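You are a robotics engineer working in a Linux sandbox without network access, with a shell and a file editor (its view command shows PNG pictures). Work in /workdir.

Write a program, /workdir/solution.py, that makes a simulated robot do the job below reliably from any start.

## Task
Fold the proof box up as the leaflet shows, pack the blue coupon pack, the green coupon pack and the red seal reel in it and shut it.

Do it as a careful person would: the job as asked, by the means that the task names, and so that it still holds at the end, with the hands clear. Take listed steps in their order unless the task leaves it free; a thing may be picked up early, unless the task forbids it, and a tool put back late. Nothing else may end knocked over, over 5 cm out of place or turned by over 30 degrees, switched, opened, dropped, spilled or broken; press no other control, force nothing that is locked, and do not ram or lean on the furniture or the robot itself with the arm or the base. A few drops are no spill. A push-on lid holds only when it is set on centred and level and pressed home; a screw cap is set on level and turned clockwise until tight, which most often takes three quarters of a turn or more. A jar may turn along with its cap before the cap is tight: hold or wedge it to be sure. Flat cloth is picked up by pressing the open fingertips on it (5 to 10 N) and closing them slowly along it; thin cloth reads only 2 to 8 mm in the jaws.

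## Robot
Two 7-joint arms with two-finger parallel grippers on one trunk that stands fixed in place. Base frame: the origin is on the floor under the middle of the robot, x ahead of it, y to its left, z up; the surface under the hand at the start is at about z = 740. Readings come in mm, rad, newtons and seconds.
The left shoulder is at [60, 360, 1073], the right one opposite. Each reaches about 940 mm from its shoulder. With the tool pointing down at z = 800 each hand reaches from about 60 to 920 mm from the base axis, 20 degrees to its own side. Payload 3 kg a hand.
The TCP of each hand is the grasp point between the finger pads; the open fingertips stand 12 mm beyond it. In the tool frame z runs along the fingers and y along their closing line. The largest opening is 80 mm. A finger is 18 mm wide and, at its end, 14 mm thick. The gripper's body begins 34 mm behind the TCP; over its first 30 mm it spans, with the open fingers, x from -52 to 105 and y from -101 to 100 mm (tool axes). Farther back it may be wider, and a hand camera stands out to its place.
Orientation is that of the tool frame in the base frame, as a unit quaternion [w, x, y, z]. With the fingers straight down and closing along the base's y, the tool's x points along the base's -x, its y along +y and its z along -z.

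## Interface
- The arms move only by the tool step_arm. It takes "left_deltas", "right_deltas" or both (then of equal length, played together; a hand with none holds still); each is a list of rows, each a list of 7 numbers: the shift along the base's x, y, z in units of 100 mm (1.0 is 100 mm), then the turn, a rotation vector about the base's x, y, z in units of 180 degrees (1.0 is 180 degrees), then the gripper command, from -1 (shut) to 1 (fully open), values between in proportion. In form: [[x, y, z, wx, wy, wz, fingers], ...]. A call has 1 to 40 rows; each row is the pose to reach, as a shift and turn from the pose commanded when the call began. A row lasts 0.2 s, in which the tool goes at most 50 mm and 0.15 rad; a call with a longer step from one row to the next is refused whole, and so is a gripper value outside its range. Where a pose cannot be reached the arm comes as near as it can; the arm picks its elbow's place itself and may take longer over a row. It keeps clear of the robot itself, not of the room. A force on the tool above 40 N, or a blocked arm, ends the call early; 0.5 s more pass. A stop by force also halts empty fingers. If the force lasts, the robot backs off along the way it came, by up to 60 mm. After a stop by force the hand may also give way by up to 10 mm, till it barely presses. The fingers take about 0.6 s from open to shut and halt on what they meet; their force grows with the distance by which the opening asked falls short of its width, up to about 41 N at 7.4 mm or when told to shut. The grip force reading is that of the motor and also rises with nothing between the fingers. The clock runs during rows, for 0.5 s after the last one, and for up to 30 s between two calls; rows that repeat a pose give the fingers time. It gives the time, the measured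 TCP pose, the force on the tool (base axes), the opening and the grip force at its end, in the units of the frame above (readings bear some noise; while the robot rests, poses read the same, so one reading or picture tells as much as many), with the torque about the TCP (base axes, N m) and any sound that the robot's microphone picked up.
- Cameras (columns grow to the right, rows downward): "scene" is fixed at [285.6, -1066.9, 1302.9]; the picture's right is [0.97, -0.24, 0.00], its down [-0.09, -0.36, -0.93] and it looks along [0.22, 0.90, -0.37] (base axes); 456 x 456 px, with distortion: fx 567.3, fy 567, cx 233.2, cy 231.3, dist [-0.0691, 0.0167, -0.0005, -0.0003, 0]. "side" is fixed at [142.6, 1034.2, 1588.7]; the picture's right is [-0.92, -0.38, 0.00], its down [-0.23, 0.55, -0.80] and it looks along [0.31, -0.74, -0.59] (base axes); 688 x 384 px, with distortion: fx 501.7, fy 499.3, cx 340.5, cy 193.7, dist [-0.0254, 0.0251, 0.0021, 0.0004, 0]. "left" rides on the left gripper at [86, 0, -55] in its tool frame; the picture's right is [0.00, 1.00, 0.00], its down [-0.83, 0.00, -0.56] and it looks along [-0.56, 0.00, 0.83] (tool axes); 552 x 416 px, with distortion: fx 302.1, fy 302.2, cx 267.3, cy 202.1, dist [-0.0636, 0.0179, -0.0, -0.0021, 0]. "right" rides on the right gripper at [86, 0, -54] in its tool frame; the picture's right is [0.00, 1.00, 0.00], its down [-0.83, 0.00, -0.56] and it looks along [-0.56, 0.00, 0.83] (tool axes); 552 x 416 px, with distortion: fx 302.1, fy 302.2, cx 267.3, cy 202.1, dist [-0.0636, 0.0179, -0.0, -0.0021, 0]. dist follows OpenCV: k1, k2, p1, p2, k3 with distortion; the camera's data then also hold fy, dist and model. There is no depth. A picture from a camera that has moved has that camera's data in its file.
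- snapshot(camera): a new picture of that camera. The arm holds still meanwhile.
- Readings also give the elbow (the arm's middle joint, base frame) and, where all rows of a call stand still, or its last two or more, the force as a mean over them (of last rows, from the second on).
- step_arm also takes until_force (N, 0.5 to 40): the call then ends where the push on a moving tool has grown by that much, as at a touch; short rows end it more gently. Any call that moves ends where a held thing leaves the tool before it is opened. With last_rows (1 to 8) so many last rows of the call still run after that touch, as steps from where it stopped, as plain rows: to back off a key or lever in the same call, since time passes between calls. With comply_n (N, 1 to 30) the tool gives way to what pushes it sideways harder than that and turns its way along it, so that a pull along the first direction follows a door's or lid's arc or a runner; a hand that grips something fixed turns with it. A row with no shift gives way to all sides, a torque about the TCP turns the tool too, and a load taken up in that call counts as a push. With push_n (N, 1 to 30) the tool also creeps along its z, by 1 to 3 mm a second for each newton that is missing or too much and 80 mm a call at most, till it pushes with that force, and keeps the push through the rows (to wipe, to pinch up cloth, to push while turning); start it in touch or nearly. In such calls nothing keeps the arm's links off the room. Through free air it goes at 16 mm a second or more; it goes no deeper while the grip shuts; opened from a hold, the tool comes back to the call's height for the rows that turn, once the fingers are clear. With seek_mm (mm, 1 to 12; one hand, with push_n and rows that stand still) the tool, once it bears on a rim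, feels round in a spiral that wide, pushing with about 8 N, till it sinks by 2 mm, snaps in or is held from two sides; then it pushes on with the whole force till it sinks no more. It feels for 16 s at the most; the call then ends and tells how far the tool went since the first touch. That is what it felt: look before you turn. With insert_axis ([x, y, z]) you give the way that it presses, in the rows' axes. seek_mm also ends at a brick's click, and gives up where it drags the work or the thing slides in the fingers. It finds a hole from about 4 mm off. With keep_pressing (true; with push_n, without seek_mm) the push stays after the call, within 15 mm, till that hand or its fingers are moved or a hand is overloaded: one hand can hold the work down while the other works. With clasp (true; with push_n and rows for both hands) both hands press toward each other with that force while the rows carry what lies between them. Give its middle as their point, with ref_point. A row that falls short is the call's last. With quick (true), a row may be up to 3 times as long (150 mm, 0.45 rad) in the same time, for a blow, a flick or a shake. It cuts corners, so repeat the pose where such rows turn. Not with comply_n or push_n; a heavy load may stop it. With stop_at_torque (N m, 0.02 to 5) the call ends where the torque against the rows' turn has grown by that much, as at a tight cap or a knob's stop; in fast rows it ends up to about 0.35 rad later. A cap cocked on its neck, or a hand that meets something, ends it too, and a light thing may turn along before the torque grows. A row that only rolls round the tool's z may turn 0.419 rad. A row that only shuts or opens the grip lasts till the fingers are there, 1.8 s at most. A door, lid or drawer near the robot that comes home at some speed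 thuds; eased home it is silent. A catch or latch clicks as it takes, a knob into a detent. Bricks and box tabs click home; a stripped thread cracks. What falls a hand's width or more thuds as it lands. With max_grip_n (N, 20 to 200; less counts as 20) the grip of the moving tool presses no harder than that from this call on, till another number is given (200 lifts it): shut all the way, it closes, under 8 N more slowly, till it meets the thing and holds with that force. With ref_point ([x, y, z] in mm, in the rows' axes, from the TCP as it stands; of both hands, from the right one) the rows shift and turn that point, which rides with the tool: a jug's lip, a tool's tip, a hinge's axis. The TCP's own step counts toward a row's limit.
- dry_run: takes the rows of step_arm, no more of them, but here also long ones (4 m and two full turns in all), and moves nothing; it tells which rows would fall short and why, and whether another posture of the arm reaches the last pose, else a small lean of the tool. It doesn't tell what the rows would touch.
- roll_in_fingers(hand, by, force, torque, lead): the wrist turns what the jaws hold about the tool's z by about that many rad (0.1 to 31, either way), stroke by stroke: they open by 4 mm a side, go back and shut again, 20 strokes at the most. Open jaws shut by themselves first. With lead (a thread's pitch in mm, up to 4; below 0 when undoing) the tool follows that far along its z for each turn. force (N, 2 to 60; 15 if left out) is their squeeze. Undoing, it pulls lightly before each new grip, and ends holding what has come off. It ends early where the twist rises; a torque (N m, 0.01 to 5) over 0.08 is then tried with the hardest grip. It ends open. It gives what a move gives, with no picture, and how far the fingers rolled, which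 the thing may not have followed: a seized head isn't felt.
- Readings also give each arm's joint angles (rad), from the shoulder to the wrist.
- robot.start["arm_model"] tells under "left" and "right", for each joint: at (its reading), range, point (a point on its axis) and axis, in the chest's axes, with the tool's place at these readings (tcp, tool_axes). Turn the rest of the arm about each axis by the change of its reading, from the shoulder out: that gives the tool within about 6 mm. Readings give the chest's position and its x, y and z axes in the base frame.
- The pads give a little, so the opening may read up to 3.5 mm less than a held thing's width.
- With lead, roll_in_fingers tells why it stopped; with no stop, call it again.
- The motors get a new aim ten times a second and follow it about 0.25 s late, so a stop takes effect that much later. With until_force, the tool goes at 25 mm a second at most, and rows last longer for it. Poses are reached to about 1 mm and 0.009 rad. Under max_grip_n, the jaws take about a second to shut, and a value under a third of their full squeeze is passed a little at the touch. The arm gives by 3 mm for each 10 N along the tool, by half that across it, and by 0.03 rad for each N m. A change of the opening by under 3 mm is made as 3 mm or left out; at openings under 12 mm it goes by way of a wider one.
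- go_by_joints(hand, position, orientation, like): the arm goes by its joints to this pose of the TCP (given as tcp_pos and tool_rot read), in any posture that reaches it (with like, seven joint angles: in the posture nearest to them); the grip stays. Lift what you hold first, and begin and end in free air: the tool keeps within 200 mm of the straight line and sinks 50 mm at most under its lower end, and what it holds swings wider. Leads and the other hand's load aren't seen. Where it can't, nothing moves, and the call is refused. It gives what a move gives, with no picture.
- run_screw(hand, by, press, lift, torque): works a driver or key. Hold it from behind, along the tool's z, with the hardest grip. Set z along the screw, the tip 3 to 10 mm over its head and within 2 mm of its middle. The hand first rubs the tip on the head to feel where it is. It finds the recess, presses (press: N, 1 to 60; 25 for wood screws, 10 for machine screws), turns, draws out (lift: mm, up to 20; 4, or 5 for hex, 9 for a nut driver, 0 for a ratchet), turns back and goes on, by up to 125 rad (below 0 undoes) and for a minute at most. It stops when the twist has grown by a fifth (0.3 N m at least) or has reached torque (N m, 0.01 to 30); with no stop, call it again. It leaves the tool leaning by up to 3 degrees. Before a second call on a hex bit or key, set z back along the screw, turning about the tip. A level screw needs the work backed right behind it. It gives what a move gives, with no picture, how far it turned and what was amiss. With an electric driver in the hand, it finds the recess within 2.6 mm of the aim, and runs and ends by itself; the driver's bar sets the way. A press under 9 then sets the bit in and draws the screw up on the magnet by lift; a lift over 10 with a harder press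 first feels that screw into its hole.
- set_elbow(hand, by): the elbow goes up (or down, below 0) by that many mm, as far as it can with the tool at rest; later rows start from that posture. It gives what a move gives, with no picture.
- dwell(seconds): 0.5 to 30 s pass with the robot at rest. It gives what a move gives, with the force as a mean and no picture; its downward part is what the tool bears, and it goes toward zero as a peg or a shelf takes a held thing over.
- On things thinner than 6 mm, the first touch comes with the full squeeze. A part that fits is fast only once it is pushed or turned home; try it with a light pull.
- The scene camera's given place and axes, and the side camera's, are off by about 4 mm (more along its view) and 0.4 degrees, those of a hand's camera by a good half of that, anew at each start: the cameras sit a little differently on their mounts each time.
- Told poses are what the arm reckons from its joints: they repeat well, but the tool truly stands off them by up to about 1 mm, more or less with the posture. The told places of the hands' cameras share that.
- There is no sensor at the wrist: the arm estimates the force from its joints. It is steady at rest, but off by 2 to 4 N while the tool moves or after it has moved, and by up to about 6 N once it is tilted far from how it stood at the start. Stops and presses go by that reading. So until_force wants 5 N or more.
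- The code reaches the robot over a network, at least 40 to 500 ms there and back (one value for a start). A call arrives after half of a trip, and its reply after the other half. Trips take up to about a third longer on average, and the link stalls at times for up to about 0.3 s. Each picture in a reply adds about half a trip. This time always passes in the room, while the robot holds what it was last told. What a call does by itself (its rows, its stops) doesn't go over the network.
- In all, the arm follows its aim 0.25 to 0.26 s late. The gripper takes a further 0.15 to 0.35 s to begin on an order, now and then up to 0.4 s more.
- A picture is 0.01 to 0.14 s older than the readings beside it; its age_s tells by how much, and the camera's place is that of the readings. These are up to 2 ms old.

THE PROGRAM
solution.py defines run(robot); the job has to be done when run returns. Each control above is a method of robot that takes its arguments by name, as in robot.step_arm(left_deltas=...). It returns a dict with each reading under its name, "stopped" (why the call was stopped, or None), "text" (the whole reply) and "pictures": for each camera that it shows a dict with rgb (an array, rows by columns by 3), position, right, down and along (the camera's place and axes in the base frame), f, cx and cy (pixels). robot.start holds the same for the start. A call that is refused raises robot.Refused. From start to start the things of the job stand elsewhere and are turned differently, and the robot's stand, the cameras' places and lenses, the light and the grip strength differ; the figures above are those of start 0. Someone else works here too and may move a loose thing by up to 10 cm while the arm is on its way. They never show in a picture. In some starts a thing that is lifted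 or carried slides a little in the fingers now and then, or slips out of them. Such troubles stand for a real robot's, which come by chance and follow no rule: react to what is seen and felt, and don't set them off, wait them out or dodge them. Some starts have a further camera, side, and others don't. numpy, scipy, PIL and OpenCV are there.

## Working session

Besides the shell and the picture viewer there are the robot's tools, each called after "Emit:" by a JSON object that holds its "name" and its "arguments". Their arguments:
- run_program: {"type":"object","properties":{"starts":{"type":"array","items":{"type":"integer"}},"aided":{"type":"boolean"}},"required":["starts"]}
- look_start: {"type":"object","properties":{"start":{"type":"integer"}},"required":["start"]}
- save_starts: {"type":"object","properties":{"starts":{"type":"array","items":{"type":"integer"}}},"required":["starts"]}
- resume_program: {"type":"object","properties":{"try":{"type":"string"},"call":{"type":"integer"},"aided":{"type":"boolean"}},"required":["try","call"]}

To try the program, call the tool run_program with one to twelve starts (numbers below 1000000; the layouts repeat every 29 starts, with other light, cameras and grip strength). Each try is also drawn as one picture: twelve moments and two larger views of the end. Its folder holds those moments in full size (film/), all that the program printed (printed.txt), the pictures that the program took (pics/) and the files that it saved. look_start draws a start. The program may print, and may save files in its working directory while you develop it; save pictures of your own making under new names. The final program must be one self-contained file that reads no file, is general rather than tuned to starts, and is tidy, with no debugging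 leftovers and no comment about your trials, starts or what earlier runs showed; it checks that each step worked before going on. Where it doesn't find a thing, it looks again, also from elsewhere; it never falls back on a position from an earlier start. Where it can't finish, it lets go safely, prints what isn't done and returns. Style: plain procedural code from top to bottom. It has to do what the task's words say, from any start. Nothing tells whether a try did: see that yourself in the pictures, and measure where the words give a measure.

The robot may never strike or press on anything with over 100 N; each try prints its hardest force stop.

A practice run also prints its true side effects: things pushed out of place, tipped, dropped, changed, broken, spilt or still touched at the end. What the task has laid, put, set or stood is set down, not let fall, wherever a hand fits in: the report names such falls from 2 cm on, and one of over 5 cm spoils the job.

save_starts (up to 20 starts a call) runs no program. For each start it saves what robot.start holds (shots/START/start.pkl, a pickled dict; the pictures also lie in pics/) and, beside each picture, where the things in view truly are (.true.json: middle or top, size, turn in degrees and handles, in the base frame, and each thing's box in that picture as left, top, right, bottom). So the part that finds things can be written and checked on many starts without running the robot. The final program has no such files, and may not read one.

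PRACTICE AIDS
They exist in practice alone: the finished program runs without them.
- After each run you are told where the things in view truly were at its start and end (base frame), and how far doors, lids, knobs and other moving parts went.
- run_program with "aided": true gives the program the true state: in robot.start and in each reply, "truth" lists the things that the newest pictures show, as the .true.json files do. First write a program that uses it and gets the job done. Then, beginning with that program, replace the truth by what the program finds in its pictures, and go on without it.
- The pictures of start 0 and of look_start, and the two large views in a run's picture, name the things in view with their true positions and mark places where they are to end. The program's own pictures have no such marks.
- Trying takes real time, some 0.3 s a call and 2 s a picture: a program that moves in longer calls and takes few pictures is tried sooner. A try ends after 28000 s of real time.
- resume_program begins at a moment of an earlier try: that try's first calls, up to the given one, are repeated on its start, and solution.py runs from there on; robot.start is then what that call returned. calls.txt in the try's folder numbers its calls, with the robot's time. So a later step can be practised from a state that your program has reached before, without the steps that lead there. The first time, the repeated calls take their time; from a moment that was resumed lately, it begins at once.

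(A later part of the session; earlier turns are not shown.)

```bash
cd /workdir && wc -l src/*.py && cat runs/117_start119/dbg.txt | cut -c1-260 | tail -120
```

```text
  156 src/dbg.py
  232 src/p1_motion.py
  350 src/p2_vision.py
  754 src/p3_steps.py
  130 src/p4_run.py
    7 src/t1.py
    2 src/t2.py
    6 src/t3.py
   17 src/t3_reopen.py
   20 src/t4.py
 1674 total
#13 take_stock/take_stock: [687.5 -67.3  11. ] err [0.8 2.9 0.1] |  | TRUE 
stock: goal [ 570 -114    0] edge 448.0 {'blue': [578.0, 477.0], 'gree': [782.0, 375.0], 'red ': [587.0, -319.0]}
  #16 sight red  [ 591.1 -320.3] 0 size 50 err (array([2.1, 1.7]), 751, 49)
#38 slide_box: [ 564.5 -119.2    0.2] err [0.1 2.5 0.1] |  | TRUE 
#51 calibrate_cameras: [ 564.  -120.1    0.4] err [-0.4  1.6  0.3] |  | TRUE 
  #83 go_by_joints left 
#85 fold_side/fold_lengthwise: [ 565.3 -119.4    0.3] err [-0.6  1.4  0.3] | ns=87 | TRUE lbe=-10 lfe=-10 ls=86
#114 fold_side/fold_lengthwise: [ 564.8 -120.6    0.2] err [-0.4  1.7  0.3] | ns=87 fs=88 | TRUE rbe=-13 rfe=-13 rs=87
#156 fold_ears: [ 564.7 -120.9    0.1] err [-0.6  1.8  0.3] | ns=87 fs=88 | TRUE lbe=96 lfe=84 rbe=96 rfe=84
#183 raise_front: [ 565.4 -120.6   -0.2] err [-0.3  1.5  0.4] | fw=17 ns=88 fs=88 | TRUE fw=15 wt=6
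  #203 [419] persist/roll_front/latch stopped in row 8 (right hand): the force on the tool changed by as much as was asked; the commanded  heard: click, click ('r', [566.0, -203.0, 757.0], [1.2, 0.7, 2.8])
#209 roll_front: [ 566.2 -119.6   -0.2] err [-0.4  1.3  0.2] |  | TRUE fw=89 iw=91 lfe=90 ls=89 rfe=90 rs=89 wt=88
  #232 back_wall_seen 30 true 29 54.3
  #245 go_by_joints left 
#247 fold_back_wall: [ 567.7 -123.9   -0.5] err [-0.6  1.5  0.4] | bw=3 lid=7 | TRUE iw=87 lid=7 wt=92
  #280 go_by_joints right 
#282 fold_wing/fold_lengthwise: [ 569.4 -124.7   -0.3] err [-0.3  1.4  0.3] | bw=2 lid=6 nw=89 | TRUE llw=88 lid=5
#310 fold_wing/fold_lengthwise: [ 569.5 -124.    -0.3] err [-0.2  1.1  0.3] | bw=2 lid=6 nw=89 fw=91 | TRUE rlw=90
#339 fold_flap: [ 571.1 -125.    -0.2] err [-0.2  1.4  0.1] | bw=1 lid=7 flap=68 nw=88 fw=91 | TRUE lf=68
#342 pack: [ 570.9 -124.9   -0.2] err [-0.5  1.5  0. ] | bw=1 lid=7 flap=68 nw=88 fw=91 | TRUE 
  #345 sight blue [581.3 477. ] -73 size 49 err (array([-0.7,  1. ]), 750, 0)
  #359 sight blue [587.1 -84. ] 0 size 48 err (array([0.1, 0. ]), 753, 0)
#364 pack: [ 570.9 -125.    -0.2] err [-0.4  1.3  0.1] | bw=1 lid=8 flap=68 nw=88 fw=91 | TRUE 
#367 pack: [ 570.9 -125.    -0.2] err [-0.5  1.3  0.1] | bw=1 lid=7 flap=68 nw=88 fw=91 | TRUE 
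  #371 sight gree [788.4 370.8] 69 size 49 err (array([-0.6, -0.2]), 750, 1)
  #377 [776] persist/pack/set_down stopped in row 4 (left hand): the held thing left the tool; the commanded pose is now the measured o ('l', [787.0, 371.0, 842.0], [1.4, -1.0, -0.1])
pack green coupon pack: stopped in row 4 (left hand): the held thing left the tool; the commanded pose is now the measured one
  TROUBLE 377 [('pack', 824), ('set_down', 803), ('go', 176), ('move', 171)]
#385 persist: [ 570.9 -124.9   -0.2] err [-0.4  1.5  0.1] | bw=1 lid=8 flap=68 nw=88 fw=90 | TRUE 
#388 pack: [ 571.  -124.9   -0.2] err [-0.4  1.5  0.1] | bw=1 lid=8 flap=68 nw=88 fw=90 | TRUE 
  #402 sight gree [787.4 371.8] 71 size 49 err (array([-0.6, -0.2]), 750, 1)
  #416 sight gree [ 597.8 -150. ] 0 size 48 err (array([-0.2,  0. ]), 753, 0)
  #420 go_by_joints left 
#422 pack: [ 570.9 -125.1   -0.2] err [-0.4  1.3  0.1] | bw=1 lid=7 flap=68 nw=88 fw=91 | TRUE 
#425 pack: [ 570.9 -125.1   -0.2] err [-0.5  1.3  0.1] | bw=2 lid=7 flap=68 nw=88 fw=90 | TRUE 
  #428 sight red  [ 587. -395.] 0 size 50 err (array([1., 2.]), 751, 49)
  #435 [884] persist/pack/set_down stopped in row 8 (right hand): the held thing left the tool; the commanded pose is now the measured  ('r', [532.0, -195.0, 826.0], [0.0, -1.1, -1.0])
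pack red seal reel: stopped in row 8 (right hand): the held thing left the tool; the commanded pose is now the measured one
  TROUBLE 435 [('pack', 824), ('set_down', 804), ('go', 176), ('move', 171)]
#443 persist: [ 571.2 -125.4   -0.2] err [-0.2  1.   0.1] | bw=1 lid=7 flap=67 nw=88 fw=91 | TRUE 
#446 pack: [ 571.2 -125.3   -0.2] err [-0.1  1.   0.1] | bw=1 lid=7 flap=68 nw=88 fw=91 | TRUE 
  #459 sight red  [ 547.1 -245.9] 0 size 51 err (array([1.1, 1.1]), 751, 58)
pack red seal reel: the fingers did not get round the red seal reel
  TROUBLE 472 [('pack', 822), ('pick', 795)]
  #480 go_by_joints left 
#482 persist: [ 570.5 -123.4   -0.2] err [-0.7  1.2  0.3] | bw=0 lid=6 flap=68 nw=88 fw=90 | TRUE 
#485 pack: [ 570.8 -123.5   -0.2] err [-0.4  1.2  0.2] | bw=0 lid=7 flap=68 nw=88 fw=90 | TRUE 
  #488 sight red  [ 548.5 -279. ] 0 size 50 err (array([0.5, 2. ]), 751, 58)
  #501 sight red  [ 518.7 -138.3] 0 size 52 err (array([1.7, 1.7]), 754, 59)
#505 pack: [ 570.9 -123.4   -0.2] err [-0.3  1.2  0.3] | bw=0 lid=7 flap=68 nw=88 fw=91 | TRUE 
  #516 back_wall_seen 20 true 20.1 56.4
  #518 [1032] shut/swing_lid/push_back_wall_up stopped in row 16 (left hand): the force on the tool passed its limit at 46 N (the readings are from ('l', [573.0, -9.0, 804.0], [0.1, 1.9, -0.9])
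shut: stopped in row 16 (left hand): the force on the tool passed its limit at 46 N (the readings are from after the stop); the commanded pose is now the measured one
  TROUBLE 518 [('shut', 1319), ('swing_lid', 1294), ('push_back_wall_up', 1240), ('go', 176), ('move', 171)]
#527 persist: [ 572.5 -158.7   -0.3] err [-0.2  1.5  0.3] | bw=15 lid=24 flap=67 nw=88 fw=90 | TRUE lid=21
  #538 back_wall_seen 30 true 29.2 45.6
  #540 [1078] shut/swing_lid/push_back_wall_up stopped in row 16 (left hand): the force on the tool passed its limit at 44 N (the readings are from ('l', [575.0, -44.0, 804.0], [-2.5, 2.4, 0.4])
shut: stopped in row 16 (left hand): the force on the tool passed its limit at 44 N (the readings are from after the stop); the commanded pose is now the measured one
  TROUBLE 540 [('shut', 1319), ('swing_lid', 1294), ('push_back_wall_up', 1240), ('go', 176), ('move', 171)]
#549 persist: [ 575.  -187.3   -0.2] err [-0.2  1.3  0.2] | bw=16 lid=24 flap=67 nw=88 fw=90 | TRUE 
  #560 back_wall_seen 30 true 30.0 44.4
  #562 [1125] shut/swing_lid/push_back_wall_up stopped in row 17 (left hand): the force on the tool passed its limit at 40 N (the readings are from ('l', [578.0, -75.0, 802.0], [1.8, 2.0, -1.1])
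shut: stopped in row 17 (left hand): the force on the tool passed its limit at 40 N (the readings are from after the stop); the commanded pose is now the measured one
  TROUBLE 562 [('shut', 1319), ('swing_lid', 1294), ('push_back_wall_up', 1240), ('go', 176), ('move', 171)]
#571 persist: [ 577.  -215.8   -0.5] err [-0.2  1.3  0.2] | bw=18 lid=25 flap=67 nw=88 fw=90 | TRUE 
RESULT the lid is not shut
```

```bash
cd /workdir && cat src/p3_steps.py
```

```text
# ---------------------------------------------------------------- looking

def look_with_both(left_pose, right_pose):
    move({LEFT: [left_pose] * 2, RIGHT: [right_pose] * 2})
    straighten_arms()
    return [look(LEFT), look(RIGHT)]


def survey():
    """Pictures of the whole table from high up, each time from slightly different places."""
    lift_hands(240)
    ahead, aside = ((0, 0), (40, 50), (-30, 25))[S.surveys % 3]
    S.surveys += 1
    views = []
    for x, y, height, lean in ((400, 360, 430, 5), (440, 150, 430, 5), (400, 230, 450, 28)):
        views += look_with_both(*[viewpoint((x + ahead, side * (y + aside), height), 180, lean) for side in (1, -1)])
    return views


def find_box_anew(known=True):
    """Looks for the box all over the table and gives those views. One that was seen before cannot have turned far."""
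    views = survey()
    searches = [((550, 0, S.box[2]), (300, 380, 60 if known else 180))]
    for middle, spread in [(S.box, (160, 160, 45))] * known + searches:
        fits = []
        for choice in S.unsure[0] if S.unsure else [{}]:
            angles = {**S.angles, **choice}
            fits.append(fit_box(views, search_box(views, angles, middle, spread), angles, list(choice)))
        box, angles, share = max(fits, key=lambda fit: fit[2])
        if share > 0.4:
            S.box, S.angles = box, angles
            return views
    raise Trouble("the box was not found")


def lift_hands(height=130):
    """Takes both hands straight up, clear of the box."""
    if min(tip(hand)[2] for hand in (LEFT, RIGHT)) < height - 10:
        move({hand: [shifted(hand, UP * max(0, height - tip(hand)[2]))] for hand in (LEFT, RIGHT)})


def overlook():
    lift_hands()
    x, y = np.clip(from_box((-55, 85, 0))[:2], (340, -180), (530, 180))
    return look_with_both(viewpoint((x, y + 130, 310), 180, 15), viewpoint((x, y - 130, 310), 180, 15))


def may_change(*names, angles=range(0, 106, 7)):
    """Notes the creases that the next look at the box has to measure afresh."""
    S.unsure = [[{name: angle} for angle in angles] for name in names]


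def locate():
    """Looks at the box and updates its pose and its creases."""
    last_seen = S.box, dict(S.angles)
    for again in (False, True):
        if again:
            find_box_anew()
        views = overlook()
        changed = {name for choices in S.unsure for name in choices[0]}
        for choices in S.unsure:
            S.angles.update(likeliest(views, choices))
        loose = [name for name in PANELS if (S.angles[name] or name in changed) and name not in S.fixed]
        box, angles, share = fit_box(views, S.box, S.angles, loose)
        if share > 0.7:
            S.box, S.angles, S.unsure = box, angles, []
            S.angles.update({name: ear_seen(views, name) for name in changed & EARS.keys()})
            return
        S.box, S.angles = last_seen[0], dict(last_seen[1])
    raise Trouble("the box does not look as it should")


def calibrate_cameras():
    """Finds how the cameras sit on the hands, from views of the flat blank from several sides."""
    views = overlook()
    for height in (270, 150):
        views += look_with_both(viewpoint(from_box((0, 350, height)), 90, 0), viewpoint(from_box((0, -200, height)), 270, 0))
    box, _, share = fit_box(views, S.box, S.angles, calibrate=True)
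    if share < 0.85:
        raise Trouble("the views of the blank do not agree")
    S.box, S.calibrated = box, True
    locate()


def find_item_anew(name):
    place = search_item(survey(), name)
    if place is None:
        raise Trouble(f"the {name} was not found")
    S.places[name] = place


def sight_item(view, name):
    """The middle of the item's colour, its size and the direction across that, seen from straight above; or None."""
    span = np.arange(-130, 130, 1.0)
    points = grid(span + S.places[name][0], span + S.places[name][1], ITEM_HEIGHT)
    colour = np.nan_to_num(from_above([view], points, lambda v: colour_of(v, name)))
    patch = np.uint8(colour > 0.5)
    for operation, size in ((cv2.MORPH_CLOSE, 3), (cv2.MORPH_OPEN, 7), (cv2.MORPH_CLOSE, 15)):
        patch = cv2.morphologyEx(patch, operation, np.ones((size, size), np.uint8))
    contours = cv2.findContours(patch, cv2.RETR_EXTERNAL, cv2.CHAIN_APPROX_NONE)[0]
    contours = [contour for contour in contours if 700 < cv2.contourArea(cv2.convexHull(contour)) < 4000]
    if not contours:
        return None
    (j, i), (along, across), angle = cv2.minAreaRect(max(contours, key=cv2.contourArea))
    return points[0, 0, :2] + (i, j), max(along, across), 90 - angle - (90 if along > across else 0)


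# ---------------------------------------------------------------- handling the items

def stand_by(hand):
    """Takes a hand out of the other one's way."""
    go(hand, on_table((430, 440 if hand == LEFT else -440, 250), tool(180), 80))


def sight_closely(hand, name):
    """Looks at the item from above until the camera is right over it. Gives its width and the direction of its length."""
    for _ in range(3):
        heading = 0 if np.linalg.norm(from_shoulder(hand, S.places[name])) > 540 else 180
        go(hand, *[viewpoint((*S.places[name], 210), heading, 34)] * 2)
        found = sight_item(look(hand), name)
        if found is None:
            break
        off = np.linalg.norm(found[0] - S.places[name])
        S.places[name] = found[0]
        if off < 12:
            return found[1:]
    S.lost.add(name)
    raise Trouble(f"the {name} is not where it was")


def near_box(name, margin=70):
    return np.all(abs(to_box((*S.places[name], 0))[:2] - (0, 105)) < (90 + margin, 195 + margin))


def propped_up(hand, name):
    """A last, slanting look at the item. It shows whether it has moved, and how high up it leans on the box."""
    view = look(hand)
    found = sight_item(view, name)
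    if found is not None:
        seems, should = found[0] - view.position[:2], S.places[name] - view.position[:2]
        nearer = np.clip(1 - should @ seems / (seems @ seems), 0, 0.35 * near_box(name))
        if np.linalg.norm(seems * (1 - nearer) - should) < 20:
            return max(0, nearer * (view.position[2] - ITEM_HEIGHT) - 8)
    raise Trouble(f"the {name} has moved")


def toward_room(name):
    """The direction, in the box frame, that leads an item away from the standing card beside it."""
    place = to_box((*S.places[name], 0))
    if near_box(name, 0):
        away = (0, 190 * (place[1] > 85), 0) - place
    else:
        away = place - np.clip(place, (-80, -80, 0), (80, 290, 0))
    return away / np.linalg.norm(away)


def draw_clear(hand, name, axes):
    """Slides an item that has fallen against the card away from it, with the fingertips on its top."""
    rise(hand, 85)
    go(hand, *[on_table((*S.places[name], 85), axes, 0)] * 3)
    if touch(hand, on_table((*S.places[name], 15), axes, 0), step=4):
        if hand == LEFT:
            hold(RIGHT, 0, -85, 270, 270, 40, top=51)
        else:
            hold(LEFT, 0, 280, 90, 90, 20)
        go(hand, shifted(hand, toward_room(name) * 35), step=3, push_n=6)
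        S.places[name] = from_box(tip(hand))[:2]


def lay_flat(hand, name, axes):
    """Tips over a pack that has fallen on its edge."""
    across = axes[:2, 0] * np.sign(axes[:, 0] @ turn(UP, S.box[2]) @ toward_room(name))
    go(hand, *[on_table((*S.places[name] - 26 * across, height), axes, 0) for height in (110, 70, 70)])
    go(hand, *[on_table((*S.places[name] + way * across, 42), axes, 0) for way in (-26, 15)], until_force=12, step=5)
    rise(hand, 110)


def pick(name):
    """Grips the item and gives the hand that holds it."""
    if name in S.lost:
        find_item_anew(name)
        S.lost.remove(name)
    hand, item = LEFT if S.places[name][1] > 0 else RIGHT, ITEMS[name]
    lift_hands()
    stand_by(other(hand))
    size, length_along = sight_closely(hand, name)
    least = 65 if hand == LEFT else 115
    heading = 180 if "reel" in name else (length_along - least) % 180 + least
    x, y = from_shoulder(hand, S.places[name])
    lean = np.interp(np.hypot(x, y), [260, 335, 770, 860], [15, 0, 0, -25])
    axes = tool(heading, np.degrees(np.arctan2(y, x)), lean)
    if size < 42:
        lay_flat(hand, name, axes)
        raise Trouble(f"the {name} did not lie flat")
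    cramped = near_box(name) and box_height() > 15
    width, low = item.width + (9 if cramped else 22), 6 + CARD * near_box(name, 10) + 30 * abs(axes[2, 1])

    def over(height, width):
        return on_table((*S.places[name], height), axes, width)

    go(hand, over(110, 80), *[over(low + (75 if cramped else 55), 80)] * 2)
    low += propped_up(hand, name)
    go(hand, *[over(low + height, width) for height in ((60, 55, 50) if cramped else (40, 30, 22))])
    blocked = touch(hand, over(low, width), push=12, step=5)
    if not blocked:
        go(hand, *[over(low, 0)] * 4, max_grip_n=30)
    if blocked or abs(opening(hand) - item.width + 1) > 4:
        grip(hand, width, max_grip_n=200)
        if cramped:
            draw_clear(hand, name, axes)
        raise Trouble(f"the fingers did not get round the {name}")
    S.held = (hand, name, axes, low)
    return hand


def set_down(place, axes, floor, carry):
    """Carries the held item with its underside `carry` above the table and sets it down."""
    hand, name, _, low = S.held
    go(hand, shifted(hand, UP * (carry + low - tip(hand)[2])), step=25)
    go(hand, *[on_table((*place, carry + low), axes, 0)] * 2, step=30)
    if opening(hand) < ITEMS[name].width - 6:
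        raise Trouble(f"the {name} slipped out")
    go(hand, on_table((*place, min(carry, floor + 52) + low), axes, 0), step=15)
    touch(hand, on_table((*place, floor + 2), axes, 0), step=4)
    S.places[name], S.held = np.array(place), None
    grip(hand, ITEMS[name].width + 7, max_grip_n=200)
    go(hand, shifted(hand, UP * 110), step=25)


def box_height():
    return max((PRISMS[name] @ rotation.T + shift)[:, 2].max() for name, (rotation, shift) in fold_up(S.box, S.angles).items())


def pack(name):
    """Sets an item on its seat in the tray and notes how far off it has come to lie."""
    S.off_seat.pop(name, None)
    locate()
    hand = pick(name)
    over_lid = to_box((*S.places[name], 0))[1] > 90
    set_down(from_box((*ITEMS[name].seat, 0))[:2], tool(180 + S.box[2]), CARD, box_height() + 18 if over_lid else 68)
    _, length_along = sight_closely(hand, name)
    askew = 0 if "reel" in name else abs((length_along - S.box[2] + 90) % 180 - 90)
    S.off_seat[name] = max(*abs(to_box((*S.places[name], 0))[:2] - ITEMS[name].seat) / (1, 1.5), askew / 1.5)
    locate()


# ---------------------------------------------------------------- laying the blank out

WORK_Y = -114


def work_pose():
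    """Where the blank is to lie: square to the robot, with room for the hands on both long sides."""
    beyond = S.clutter[:, (YS > WORK_Y - 130) & (YS < WORK_Y + 340)].any(1) & (XS > S.edge + 150)
    farthest = XS[beyond].min(initial=900) - 200
    return np.array([max(min(max(500, S.edge + 160), farthest, 570), S.edge + 110, 400), WORK_Y, 0])


def room_around_work():
    """Each cell's distance from all that the blank and the hands will pass over."""
    way = [footprint(S.box + (S.goal - S.box) * t, 145, -195, 340) for t in np.linspace(0, 1, 9)]
    return np.min(way + [footprint(S.goal, 165, -235, 365)], axis=0)


def in_the_way(name):
    return room_around_work().flat[distance_from(S.places[name]).argmin()] < ITEMS[name].radius


def park(name):
    """Sets an item aside at the nearest place that is roomy, or else as roomy as can be."""
    radius, place = ITEMS[name].radius, S.places[name]
    margins = [cv2.distanceTransform(np.uint8(~S.clutter), cv2.DIST_L2, 5) * CELL - 25, room_around_work() - 20]
    margins += [distance_from(S.places[neighbour]) - ITEMS[neighbour].radius - 10 for neighbour in ITEMS.keys() - {name}]
    in_reach = ((XS > max(S.edge + radius + 15, 300)) & (XS < 790))[:, None] & (YS * place[1] > 0) & (abs(YS) < 560)
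    room = np.where(in_reach, np.minimum(np.min(margins, axis=0) - radius, 0), -np.inf)
    if room.max() < -35:
        raise Trouble(f"there is no free place for the {name}")
    i, j = np.unravel_index((distance_from(place) - 30 * room).argmin(), room.shape)
    hand = pick(name)
    set_down((XS[i], YS[j]), tool(180 if room[i, j] < 0 else heading_of(hand, S.aim[hand][1])), 0, 30)


def lies_well(slack=1.0):
    return np.all(abs(S.box - S.goal) < np.array([7, 15, 3]) * slack)


def slide_box():
    """Slides the box to its place with a fingertip of each hand pressed lightly on it.

    A hand that moves away from the robot leans ahead, so that its fingers trail and do not dig in.
    """
    spots = np.array([(x, y, CARD) for y in range(-150, 291, 20) for x in (0, -50, 50)], float)
    if box_height() > 15:
        spots = spots[(spots[:, 0] == 0) & (spots[:, 1] > 25)]
    spots = spots[from_box(spots)[:, 0] > max(S.edge + 30, 300)]
    rights, lefts = (spots[np.linalg.norm(from_shoulder(hand, from_box(spots)), axis=1) < 760] for hand in (RIGHT, LEFT))
    pairs = [(abs(b[1] - a[1] - 360) + abs(a[1] + b[1] - 140) / 4 + abs(a[0]) + abs(b[0]), tuple(a), tuple(b))
             for a in rights for b in lefts if from_box(b)[1] - from_box(a)[1] > 130 and b[1] - a[1] > 255]
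    if not pairs:
        raise Trouble("the box is out of reach")
    spots = dict(zip((RIGHT, LEFT), min(pairs)[1:]))

    leans = {hand: 15 * (from_box(spot, S.goal)[0] > from_box(spot)[0]) for hand, spot in spots.items()}
    corners = {hand: (-9 if leans[hand] else 0, 0, 12) for hand in spots}

    def over(hand, box, height):
        return on_table(from_box((*spots[hand][:2], height), box), tool(180, 0, leans[hand]), 0, corners[hand])

    move({hand: [over(hand, S.box, 130), over(hand, S.box, 16)] for hand in spots})
    move({hand: [over(hand, S.box, 7)] for hand in spots}, step=4)
    for hand in spots:
        if not touch(hand, over(hand, S.box, -3)):
            raise Trouble("the box was not felt")
    way = [S.box + (S.goal - S.box) * t for t in np.linspace(0, 1.1, 7)]
    move({hand: [over(hand, box, tip(hand, corners[hand])[2]) for box in way[:1] * 3 + way] for hand in spots}, step=4, push_n=9)
    S.box = S.goal.copy()
    move({hand: [shifted(hand, UP * 17)] for hand in spots}, step=6)
    for hand in spots:
        resync(hand)
    locate()


# ---------------------------------------------------------------- folding

def hold(hand, x, y, heading, lean_to, lean, width=80, top=CARD):
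    """Pins the box to the table with the fingertips."""
    axes = tool(heading, lean_to, lean)
    at = (9 * np.round(toward(heading) @ toward(lean_to)), 0, 12)
    go(hand, on_box((x, y, top + 77), axes, width, at), on_box((x, y, top + 11), axes, width, at))
    go(hand, on_box((x, y, top + 4), axes, width, at), step=4)
    if not touch(hand, on_box((x, y, top - 6), axes, width, at)):
        raise Trouble("the box was not felt")
    press(hand)


def pry(hand, holder, hinge, out, length, heading, raised=0, push=10, width=46, gap=7):
< truncated lines 339-410 >
...S.angles[name]
    under = pry(hand, holder, hinge, PANELS[name][2], length, heading, raised)
    for angle in np.degrees(6.5 / length) + np.array([4, 9, 15, 22]):
        if angle > raised - 10:
            go(hand, raising(under, length, angle), step=3)
    angles = [40, 48, 56, 64, 72, 81, 90, *np.linspace(100, most, 9)]
    way = [raising(under, length, angle, np.interp(angle, [32, 64, 90, 130], [0, 0.65, 0.85, 1]) * lean) for angle in angles]
    go(hand, *[pose for angle, pose in zip(angles, way) if angle > raised - 10], step=8)
    wait(seconds)
    go(hand, *way[-2:5:-1], under(length * 0.6, length * 0.8, 1, 20), under(length * 0.6 + 15, 80, 1, 20), step=12)
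    let_up(holder)


def fold_lengthwise(name, x, y, length, most, seconds):
    """Folds a side or a wing; the hands stand one behind the other and lean apart."""
    sign = 1 if name.startswith("far") else -1
    far = LEFT if from_box((0, y, 0))[1] > 0 else RIGHT
    hand, holder = (far, other(far)) if sign > 0 else (other(far), far)
    out = 90 - 90 * sign
    aside = {LEFT: 130, RIGHT: -130}
    ready = {hand: (sign * (x + length + 5), 60, tool(180, out, 12)), holder: (-sign * 50, 80, tool(180, out + 180, 20))}
    move({h: [on_box((at, y + aside[h], 130), axes, 60), on_box((at, y + aside[h] / 2, 80), axes, 60), on_box((at, y, z), axes, 60)]
          for h, (at, z, axes) in ready.items()})
    hold(holder, -sign * 40, y, 180, out + 180, 20)
    fold(name, hand, holder, (sign * x, y), length, 180, most, seconds=seconds)
    move({h: [shifted(h, UP * (85 - tip(h)[2])), shifted(h, (0, aside[h], 130 - tip(h)[2]))] for h in aside})
    locate()


SIDES = ("near side", "far side")
WINGS = ("near wing", "far wing")


def fold_side(name):
    fold_lengthwise(name, 91.5, 0, 48, 154, 10)


def fold_wing(name):
    fold_lengthwise(name, 87, 228, 40, 158, 6)


def turn_ear_in(sign_x, sign_y):
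    """Pushes an ear in with the shut fingers, then squeezes it against its side so that it stays."""
    squeeze = [(100, 22), (110, 17), (120, 12), (128, 8), (136, 5), (143, 3)]
    squeeze += [(149, 2), (155, 1.5), (161, 1.5)] if sign_y > 0 else [(143, 2), (143, 1.5)]

    def pose(inward, onward, width, height=32):
        lean = np.clip(-inward / 2, 0, 15) if sign_x < 0 else 0
        return on_box((sign_x * (91.5 - inward), sign_y * (83 + onward), height), tool(270, 0, lean), width)

    def face(angle, radius):
        cos, sin = cos_sin(angle)
        return radius * sin - 1.5 * cos, radius * cos + 1.5 * sin + 9

    go(RIGHT, pose(-38, 42, 0, 90), pose(-38, 42, 0, 54))
    go(RIGHT, pose(-38, 42, 0), step=12)
    way = [pose(-27, 42, 0)] + [pose(face(angle, 34)[0] - 14, face(angle, 34)[1], 0) for angle in range(0, 76, 15)]
    go(RIGHT, *way, pose(14, 15, 0), pose(7, 15, 0))
    grip(RIGHT, 62)
    way = []
    for angle, gap in squeeze:
        inward, onward = face(angle, 38)
        middle, width = (inward - gap) / 2, inward + gap
        way.append(pose(middle, onward, width))
    go(RIGHT, *way, way[-1], way[-1])
    wait(5 if sign_y > 0 else 3)
    go(RIGHT, *[pose(middle, onward, width + 12)] * 2,
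       *[pose(middle + 20 * t, onward, width + 12 + (68 - width) * t) for t in (0.25, 0.5, 0.75, 1, 1, 1)])
    go(RIGHT, shifted(RIGHT, UP * 58))


EARS = {"near back ear": (-1, 1), "far back ear": (1, 1), "far front ear": (1, -1), "near front ear": (-1, -1)}


def ears_out():
    """A back ear has to stay square at least, or its lower edge wedges the back wall."""
    return [name for name in EARS if S.angles[name] < (90 if "back" in name else 70)]


def fold_ears():
    move({LEFT: [on_box((0, 285, 130), tool(90, 90, 20), 80)], RIGHT: [on_box((-60, -30, 130), tool(270), 0)]})
    hold(LEFT, 0, 280, 90, 90, 20)
    may_change(*ears_out(), angles=(0, 15, 45, 90))
    S.fixed.update(EARS)
    for name in ears_out():
        turn_ear_in(*EARS[name])
        S.angles[name] = 90
    let_up(LEFT)
    locate()


FRONT = ("front wall", "wall top", "inner wall")


def raise_front():
    """Lifts the front wall and what hangs on it off the table."""
    move({LEFT: [on_box((0, 100, 130), tool(180), 0)], RIGHT: [on_box((0, -210, 130), tool(270), 80)]})
    hold(LEFT, 0, 30, 180, 90, 8, width=0)
    may_change("front wall")
    under = pry(RIGHT, LEFT, (0, -86.5), 270, 103.8, 270, push=8, width=80)
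    for angle in (5.5, 8, 12, 17):
        go(RIGHT, raising(under, 103.8, angle), step=3)
    go(RIGHT, *[raising(under, 103.8 - angle / 15, angle) for angle in range(24, 61, 6)], step=8)
    go(RIGHT, shifted(RIGHT, (0, -64, 5)), step=10)
    let_up(LEFT)
    locate()


def roll_front():
    """Stands the front wall up, turns its top over the ears and latches the inner wall's tabs."""
    move({LEFT: [on_box((0, 215, 130), tool(90, 90, 20), 80)], RIGHT: [on_box((0, -220, 130), tool(180), 0)]})
    hold(LEFT, 0, 200, 90, 90, 20)
    may_change(*FRONT)

    def pose(y, height, width, lean=0):
        return on_box((0, y, height), tool(180, 270, lean), width, (0, width / 2, 12))

    def face(angle, radius):
        cos, sin = cos_sin(angle)
        cos_half, sin_half = cos_sin(angle / 2)
        return -86.5 + 6.8 * sin_half + radius * sin - 1.5 * cos, 49.5 + 6.8 * cos_half + radius * cos + 1.5 * sin

    go(RIGHT, pose(-220, 110, 0, 15), pose(-220, 25, 0, 15))
    go(RIGHT, pose(-215, 10, 0, 15), step=8)
    way = []
    for angle in range(10, 91, 8):
        cos, sin = cos_sin(angle)
        way.append(pose(-100.5 - 100 * cos - 1.5 * sin, max(10, 100 * sin - 13), 0, 15 * min(1, (90 - angle) / 30)))
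    go(RIGHT, *way)
    way = [face(angle, 32 + angle / 8) for angle in range(10, 91, 10)]
    go(RIGHT, *[pose(y - 14, height, 0) for y, height in way])
    go(RIGHT, *[pose(*face(90, 31), width) for width in (15, 30, 45, 56, 56, 56, 56)])
    way = []
    for angle, gap, radius in ((100, 16, 32), (110, 12, 33), (120, 8, 34), (130, 5, 35),
                               (140, 3, 37), (148, 2, 39), (154, 2, 41), (158, 2, 42)):
        y, height = face(angle, radius)
        way.append(pose(y, height, y + 88 + gap))
    for _ in range(8):
        if not go(RIGHT, *way, until_force=16, step=4):
            break
        passed = sum(position[2] > measured(RIGHT)[0][2] for position, _, _ in way)
        way = way[max(0, passed - 1):]
        go(RIGHT, shifted(RIGHT, UP * 3))
    let_up(LEFT)
    go(RIGHT, pose(-57, 12, 33), pose(-57, 8.5, 33), pose(-57, 8.5, 33), step=2)
    go(RIGHT, *[pose(width - 89, 8.5, width) for width in (28, 28, 23, 23, 18, 18, 14, 14)])
    for _ in range(6):
        if not latched():
            with suppress(Trouble):
                latch()
    grip(RIGHT, 80)
    rise(RIGHT, 75)
    S.angles.update(dict.fromkeys(FRONT, 90))
    if latched():
        S.angles.update(dict.fromkeys(SIDES, 89.5))
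        S.fixed.update(FRONT + SIDES)
        may_change()
    locate()


def latch():
    """The jaws bring the tabs to their slots and hold them there lightly while the palm presses them home."""
    go(RIGHT, *[on_box((0, -83, 9.5), tool(180), 16)] * 2, max_grip_n=200)
    grip(RIGHT, 0)
    grip(RIGHT, 0, max_grip_n=20)
    touch(RIGHT, shifted(RIGHT, -UP * 18), push=28)
    grip(RIGHT, 13, max_grip_n=200)
    touch(RIGHT, shifted(RIGHT, -UP * 12), push=22)


def latched():
    """Each of the inner wall's two tabs clicks as it takes."""
    return S.clicks >= 2


LID_STATES = [{"back wall": wall, "lid": lid} for wall, lid in
              ((2, 4), (12, 6), (25, 12), (40, 25), (10, 45), (50, 45), (65, 55), (85, 35), (85, 60), (90, 75), (90, 90))]


def hold_tray():
    height = max(130, box_height() + 30)
    move({LEFT: [on_box((0, 340, height), tool(90), 46)], RIGHT: [on_box((0, -115, height), tool(270, 270, 40), 80)]})
    hold(RIGHT, 0, -85, 270, 270, 40, top=51)
    S.unsure = [LID_STATES]


def behind_lid(outward, height, _square, lean):
    return on_box((0, 86.5 + outward, height), tool(90, 90, lean), 46, (-9, 0, 12))


def bearing(length, angle, overlap, under=behind_lid):
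    """The pose of the fingers that bear the lid at this angle, `overlap` in from the lid's end."""
    wall_cos, wall_sin = cos_sin(np.interp(angle, [0, 30, 90, 130, 180], [0, 18, 64, 88, 90]))
    cos, sin = cos_sin(angle)
    lean = np.interp(angle, [2, 8, 14, 20, 90, 130, 150, 180], [0, 10, 30, 45, 45, 30, 15, 8])
    back_cos, back_sin = cos_sin(max(angle, 90 - lean))
    return under(48 * wall_cos + length * cos + 1.5 * sin - overlap * back_cos,
                 1 + 48 * wall_sin + length * sin - 1.5 * cos - overlap * back_sin,
                 np.clip((angle - 18) / 12, 0, 1), lean)


def lid_angle():
    return S.angles["back wall"] + S.angles["lid"]


def start_lid(length, gap):
    """Gets the fingertips under the lid's end and raises it a little. Deeper in, it would butt on the pads' ledge."""
    if lid_angle() > 57 or 48 * cos_sin(S.angles["back wall"])[1] + length * cos_sin(lid_angle())[1] > 18:
        go(LEFT, behind_lid(length + 80, 80, 1, 25), behind_lid(length + 80, 22, 1, 25))
        go(LEFT, behind_lid(length + 70, 11, 1, 25), behind_lid(length + 43, 11, 1, 25), step=8)
        go(LEFT, *[bearing(length, angle, 12) for angle in (12, 14, 17, 20, 25, 30)], step=10)
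    else:
        under = pry(LEFT, RIGHT, (0, 86.5), 90, 48 + length, 90, push=6.5, gap=gap)
        for angle in (4, 7, 10):
            go(LEFT, bearing(length, angle, 5.5, under), step=5)
        go(LEFT, *[bearing(length, angle, 5.5, under) for angle in (12, 14, 17, 20)],
           bearing(length, 25, 9, under), bearing(length, 30, 12, under), step=10)


def back_wall_seen():
    """How far the back wall has come up with the lid that the fingers bear; the lid's own crease may give instead."""
    _, y, z = tip(LEFT, (-9, 0, 12))
    choices = [{"back wall": wall, "lid": np.degrees(np.arctan2(z - 48 * sin - 1.5, y - 48 * cos - 88)) - wall}
               for wall in range(15, 86, 5) for cos, sin in [cos_sin(wall)]]
    seen = likeliest([look(LEFT), look(RIGHT)], choices + LID_STATES[:5])
    if seen not in choices:
        raise Trouble("the lid has slipped off the fingers")
    return seen["back wall"]


def swing_back_wall_up(length, gap):
    """Raises the back wall by swinging the lid, and tells whether it followed. If not, the fingers end behind it."""
    if lid_angle() >= 85:
        go(LEFT, behind_lid(120, 130, 1, 35), behind_lid(75, 35, 1, 35))
        return False
    start_lid(length, gap)
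    bent = (S.angles["lid"] / 14) ** 2
    for angles, least in (((40, 50, 60, 70, 70), 38), ((80, 90, 97, 105, 105), 68)):
        go(LEFT, *[bearing(length, angle, np.interp(angle, [45, 70], [12, 20]) + bent) for angle in angles], step=20)
        if back_wall_seen() < least:
            go(LEFT, behind_lid(43, length - 34, 1, 45), behind_lid(43, 80, 1, 45), behind_lid(46, 35, 1, 35), step=12)
            return False
    go(LEFT, bearing(length, 115, 20), bearing(length, 125, 20), step=20)
    return True


def push_back_wall_up():
    """Takes the wall up by the lid's crease, then pushes it upright."""
    go(LEFT, *[behind_lid(*np.multiply(cos_sin(angle), 48) + (1.5, 18.5), 1, 35) for angle in range(20, 71, 10)],
       behind_lid(10, 44, 1, 35), behind_lid(1, 43, 1, 35), step=6)
    wait(3)


def lid_lies_back():
    return abs(S.angles["back wall"]) + abs(S.angles["lid"]) < 20


def fold_back_wall():
    """Stands the back wall up, then lays the lid back to have its wings and flap folded."""
    hold_tray()
    if not S.wall_folded:
        if swing_back_wall_up(202, 7):
            back = [bearing(202, angle, 20) for angle in range(115, 44, -10)]
        else:
            push_back_wall_up()
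            back = [behind_lid(60, 45, 1, 35)]
        S.wall_folded = True
        go(LEFT, *back, on_box((0, 360, 130), tool(90, 90, 30), 46), step=30)
    arc = [np.multiply(cos_sin(angle), 190 + angle / 3) + (86.5, 3) for angle in range(100, 9, -15)]
    go(LEFT, on_box((0, 360, 275), tool(90), 80), on_box((0, arc[0][0], 275), tool(90), 80))
    go(LEFT, *[on_box((0, y, height), tool(90), 80) for y, height in arc], on_box((0, 275, 12), tool(90), 80), step=25)
    touch(LEFT, on_box((0, 275, -3), tool(90), 80), push=10)
    wait(4)
    rise(LEFT, 60)
    let_up(RIGHT)
    S.angles.update(LID_STATES[0])
    locate()


def fold_flap():
    """The flap is left a little open, so that it springs against the front wall and keeps the lid shut."""
    move({LEFT: [on_box((0, 355, 130), tool(90), 46)], RIGHT: [on_box((0, 170, 130), tool(270, 270, 15), 80)]})
    hold(RIGHT, 0, 200, 270, 270, 15)
    fold("flap", LEFT, RIGHT, (0, 297.7), 38.8, 90, 120, lean=22)
    locate()


def lid_at(*angles):
    """Poses of the fingers on the lid, near its hinge, where they leave room for the other hand at the flap."""
    return [bearing(164, angle, 100) for angle in angles]


def before_flap(y, height):
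    return on_box((0, y, height), tool(270, 270, 40), 80, (-9, 0, 12))


def swing_lid():
    """Brings the lid over the tray. The back wall has to stand first, or the wings catch on the ears."""
    hold_tray()
    if swing_back_wall_up(164, 28):
        onward = [bearing(164, angle, 20) for angle in (133, 142, 150, 158)]
    else:
        push_back_wall_up()
        go(LEFT, behind_lid(1, 50, 1, 35), behind_lid(-10, 78, 1, 35), behind_lid(-30, 85, 1, 30), behind_lid(-49, 96, 1, 25), step=6)
        onward = lid_at(143, 150, 157)
    let_up(RIGHT)
    go(RIGHT, before_flap(-145, 90))
    go(LEFT, *onward, step=8)


def tuck_flap():
    """One hand bears down on the lid while the other nudges the flap on till it drops in behind the front wall."""
    go(LEFT, *lid_at(161), step=8)
    go(RIGHT, before_flap(-110, 90), before_flap(-90, 86), before_flap(-78, 76), step=4)
    move({LEFT: lid_at(164), RIGHT: [before_flap(-74, 64.5)]}, step=2)
    go(LEFT, *lid_at(168, 173, 173), step=1.5)
    for y in range(-72, -49, 2):
        if measured(LEFT)[0][2] - S.aim[LEFT][0][2] < 4:
            go(RIGHT, before_flap(y - 16, 66), before_flap(-135, 90), step=4)
            return
        go(RIGHT, *[before_flap(y, 64.5)] * 2)
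    raise Trouble("the flap does not go in")


def shut():
    """Swings the lid over, tucks its flap in and presses it level with the front wall."""
    if lid_angle() < 140:
        swing_lid()
    else:
        move({LEFT: [behind_lid(20, 170, 1, 20)], RIGHT: [before_flap(-170, 190), before_flap(-135, 90)]})
    S.unsure = [LID_STATES, [{"flap": angle} for angle in (25, 45, 65, 90)]]
    if lid_angle() < 168:
        tuck_flap()
    move({LEFT: lid_at(177, 177), RIGHT: [before_flap(-160, 110), before_flap(-230, 150)]}, step=10)
    wait(5)
    go(LEFT, behind_lid(-70, 75, 1, 8), on_box((0, -76, 75), tool(90), 46), on_box((0, -76, 62), tool(90), 46), step=20)
    touch(LEFT, on_box((0, -76, 45), tool(90), 46), push=15)
    wait(5)
    let_up(LEFT)
    S.angles.update(LID_STATES[-1], flap=90)
    locate()


def is_shut():
    return lid_angle() > 175
```

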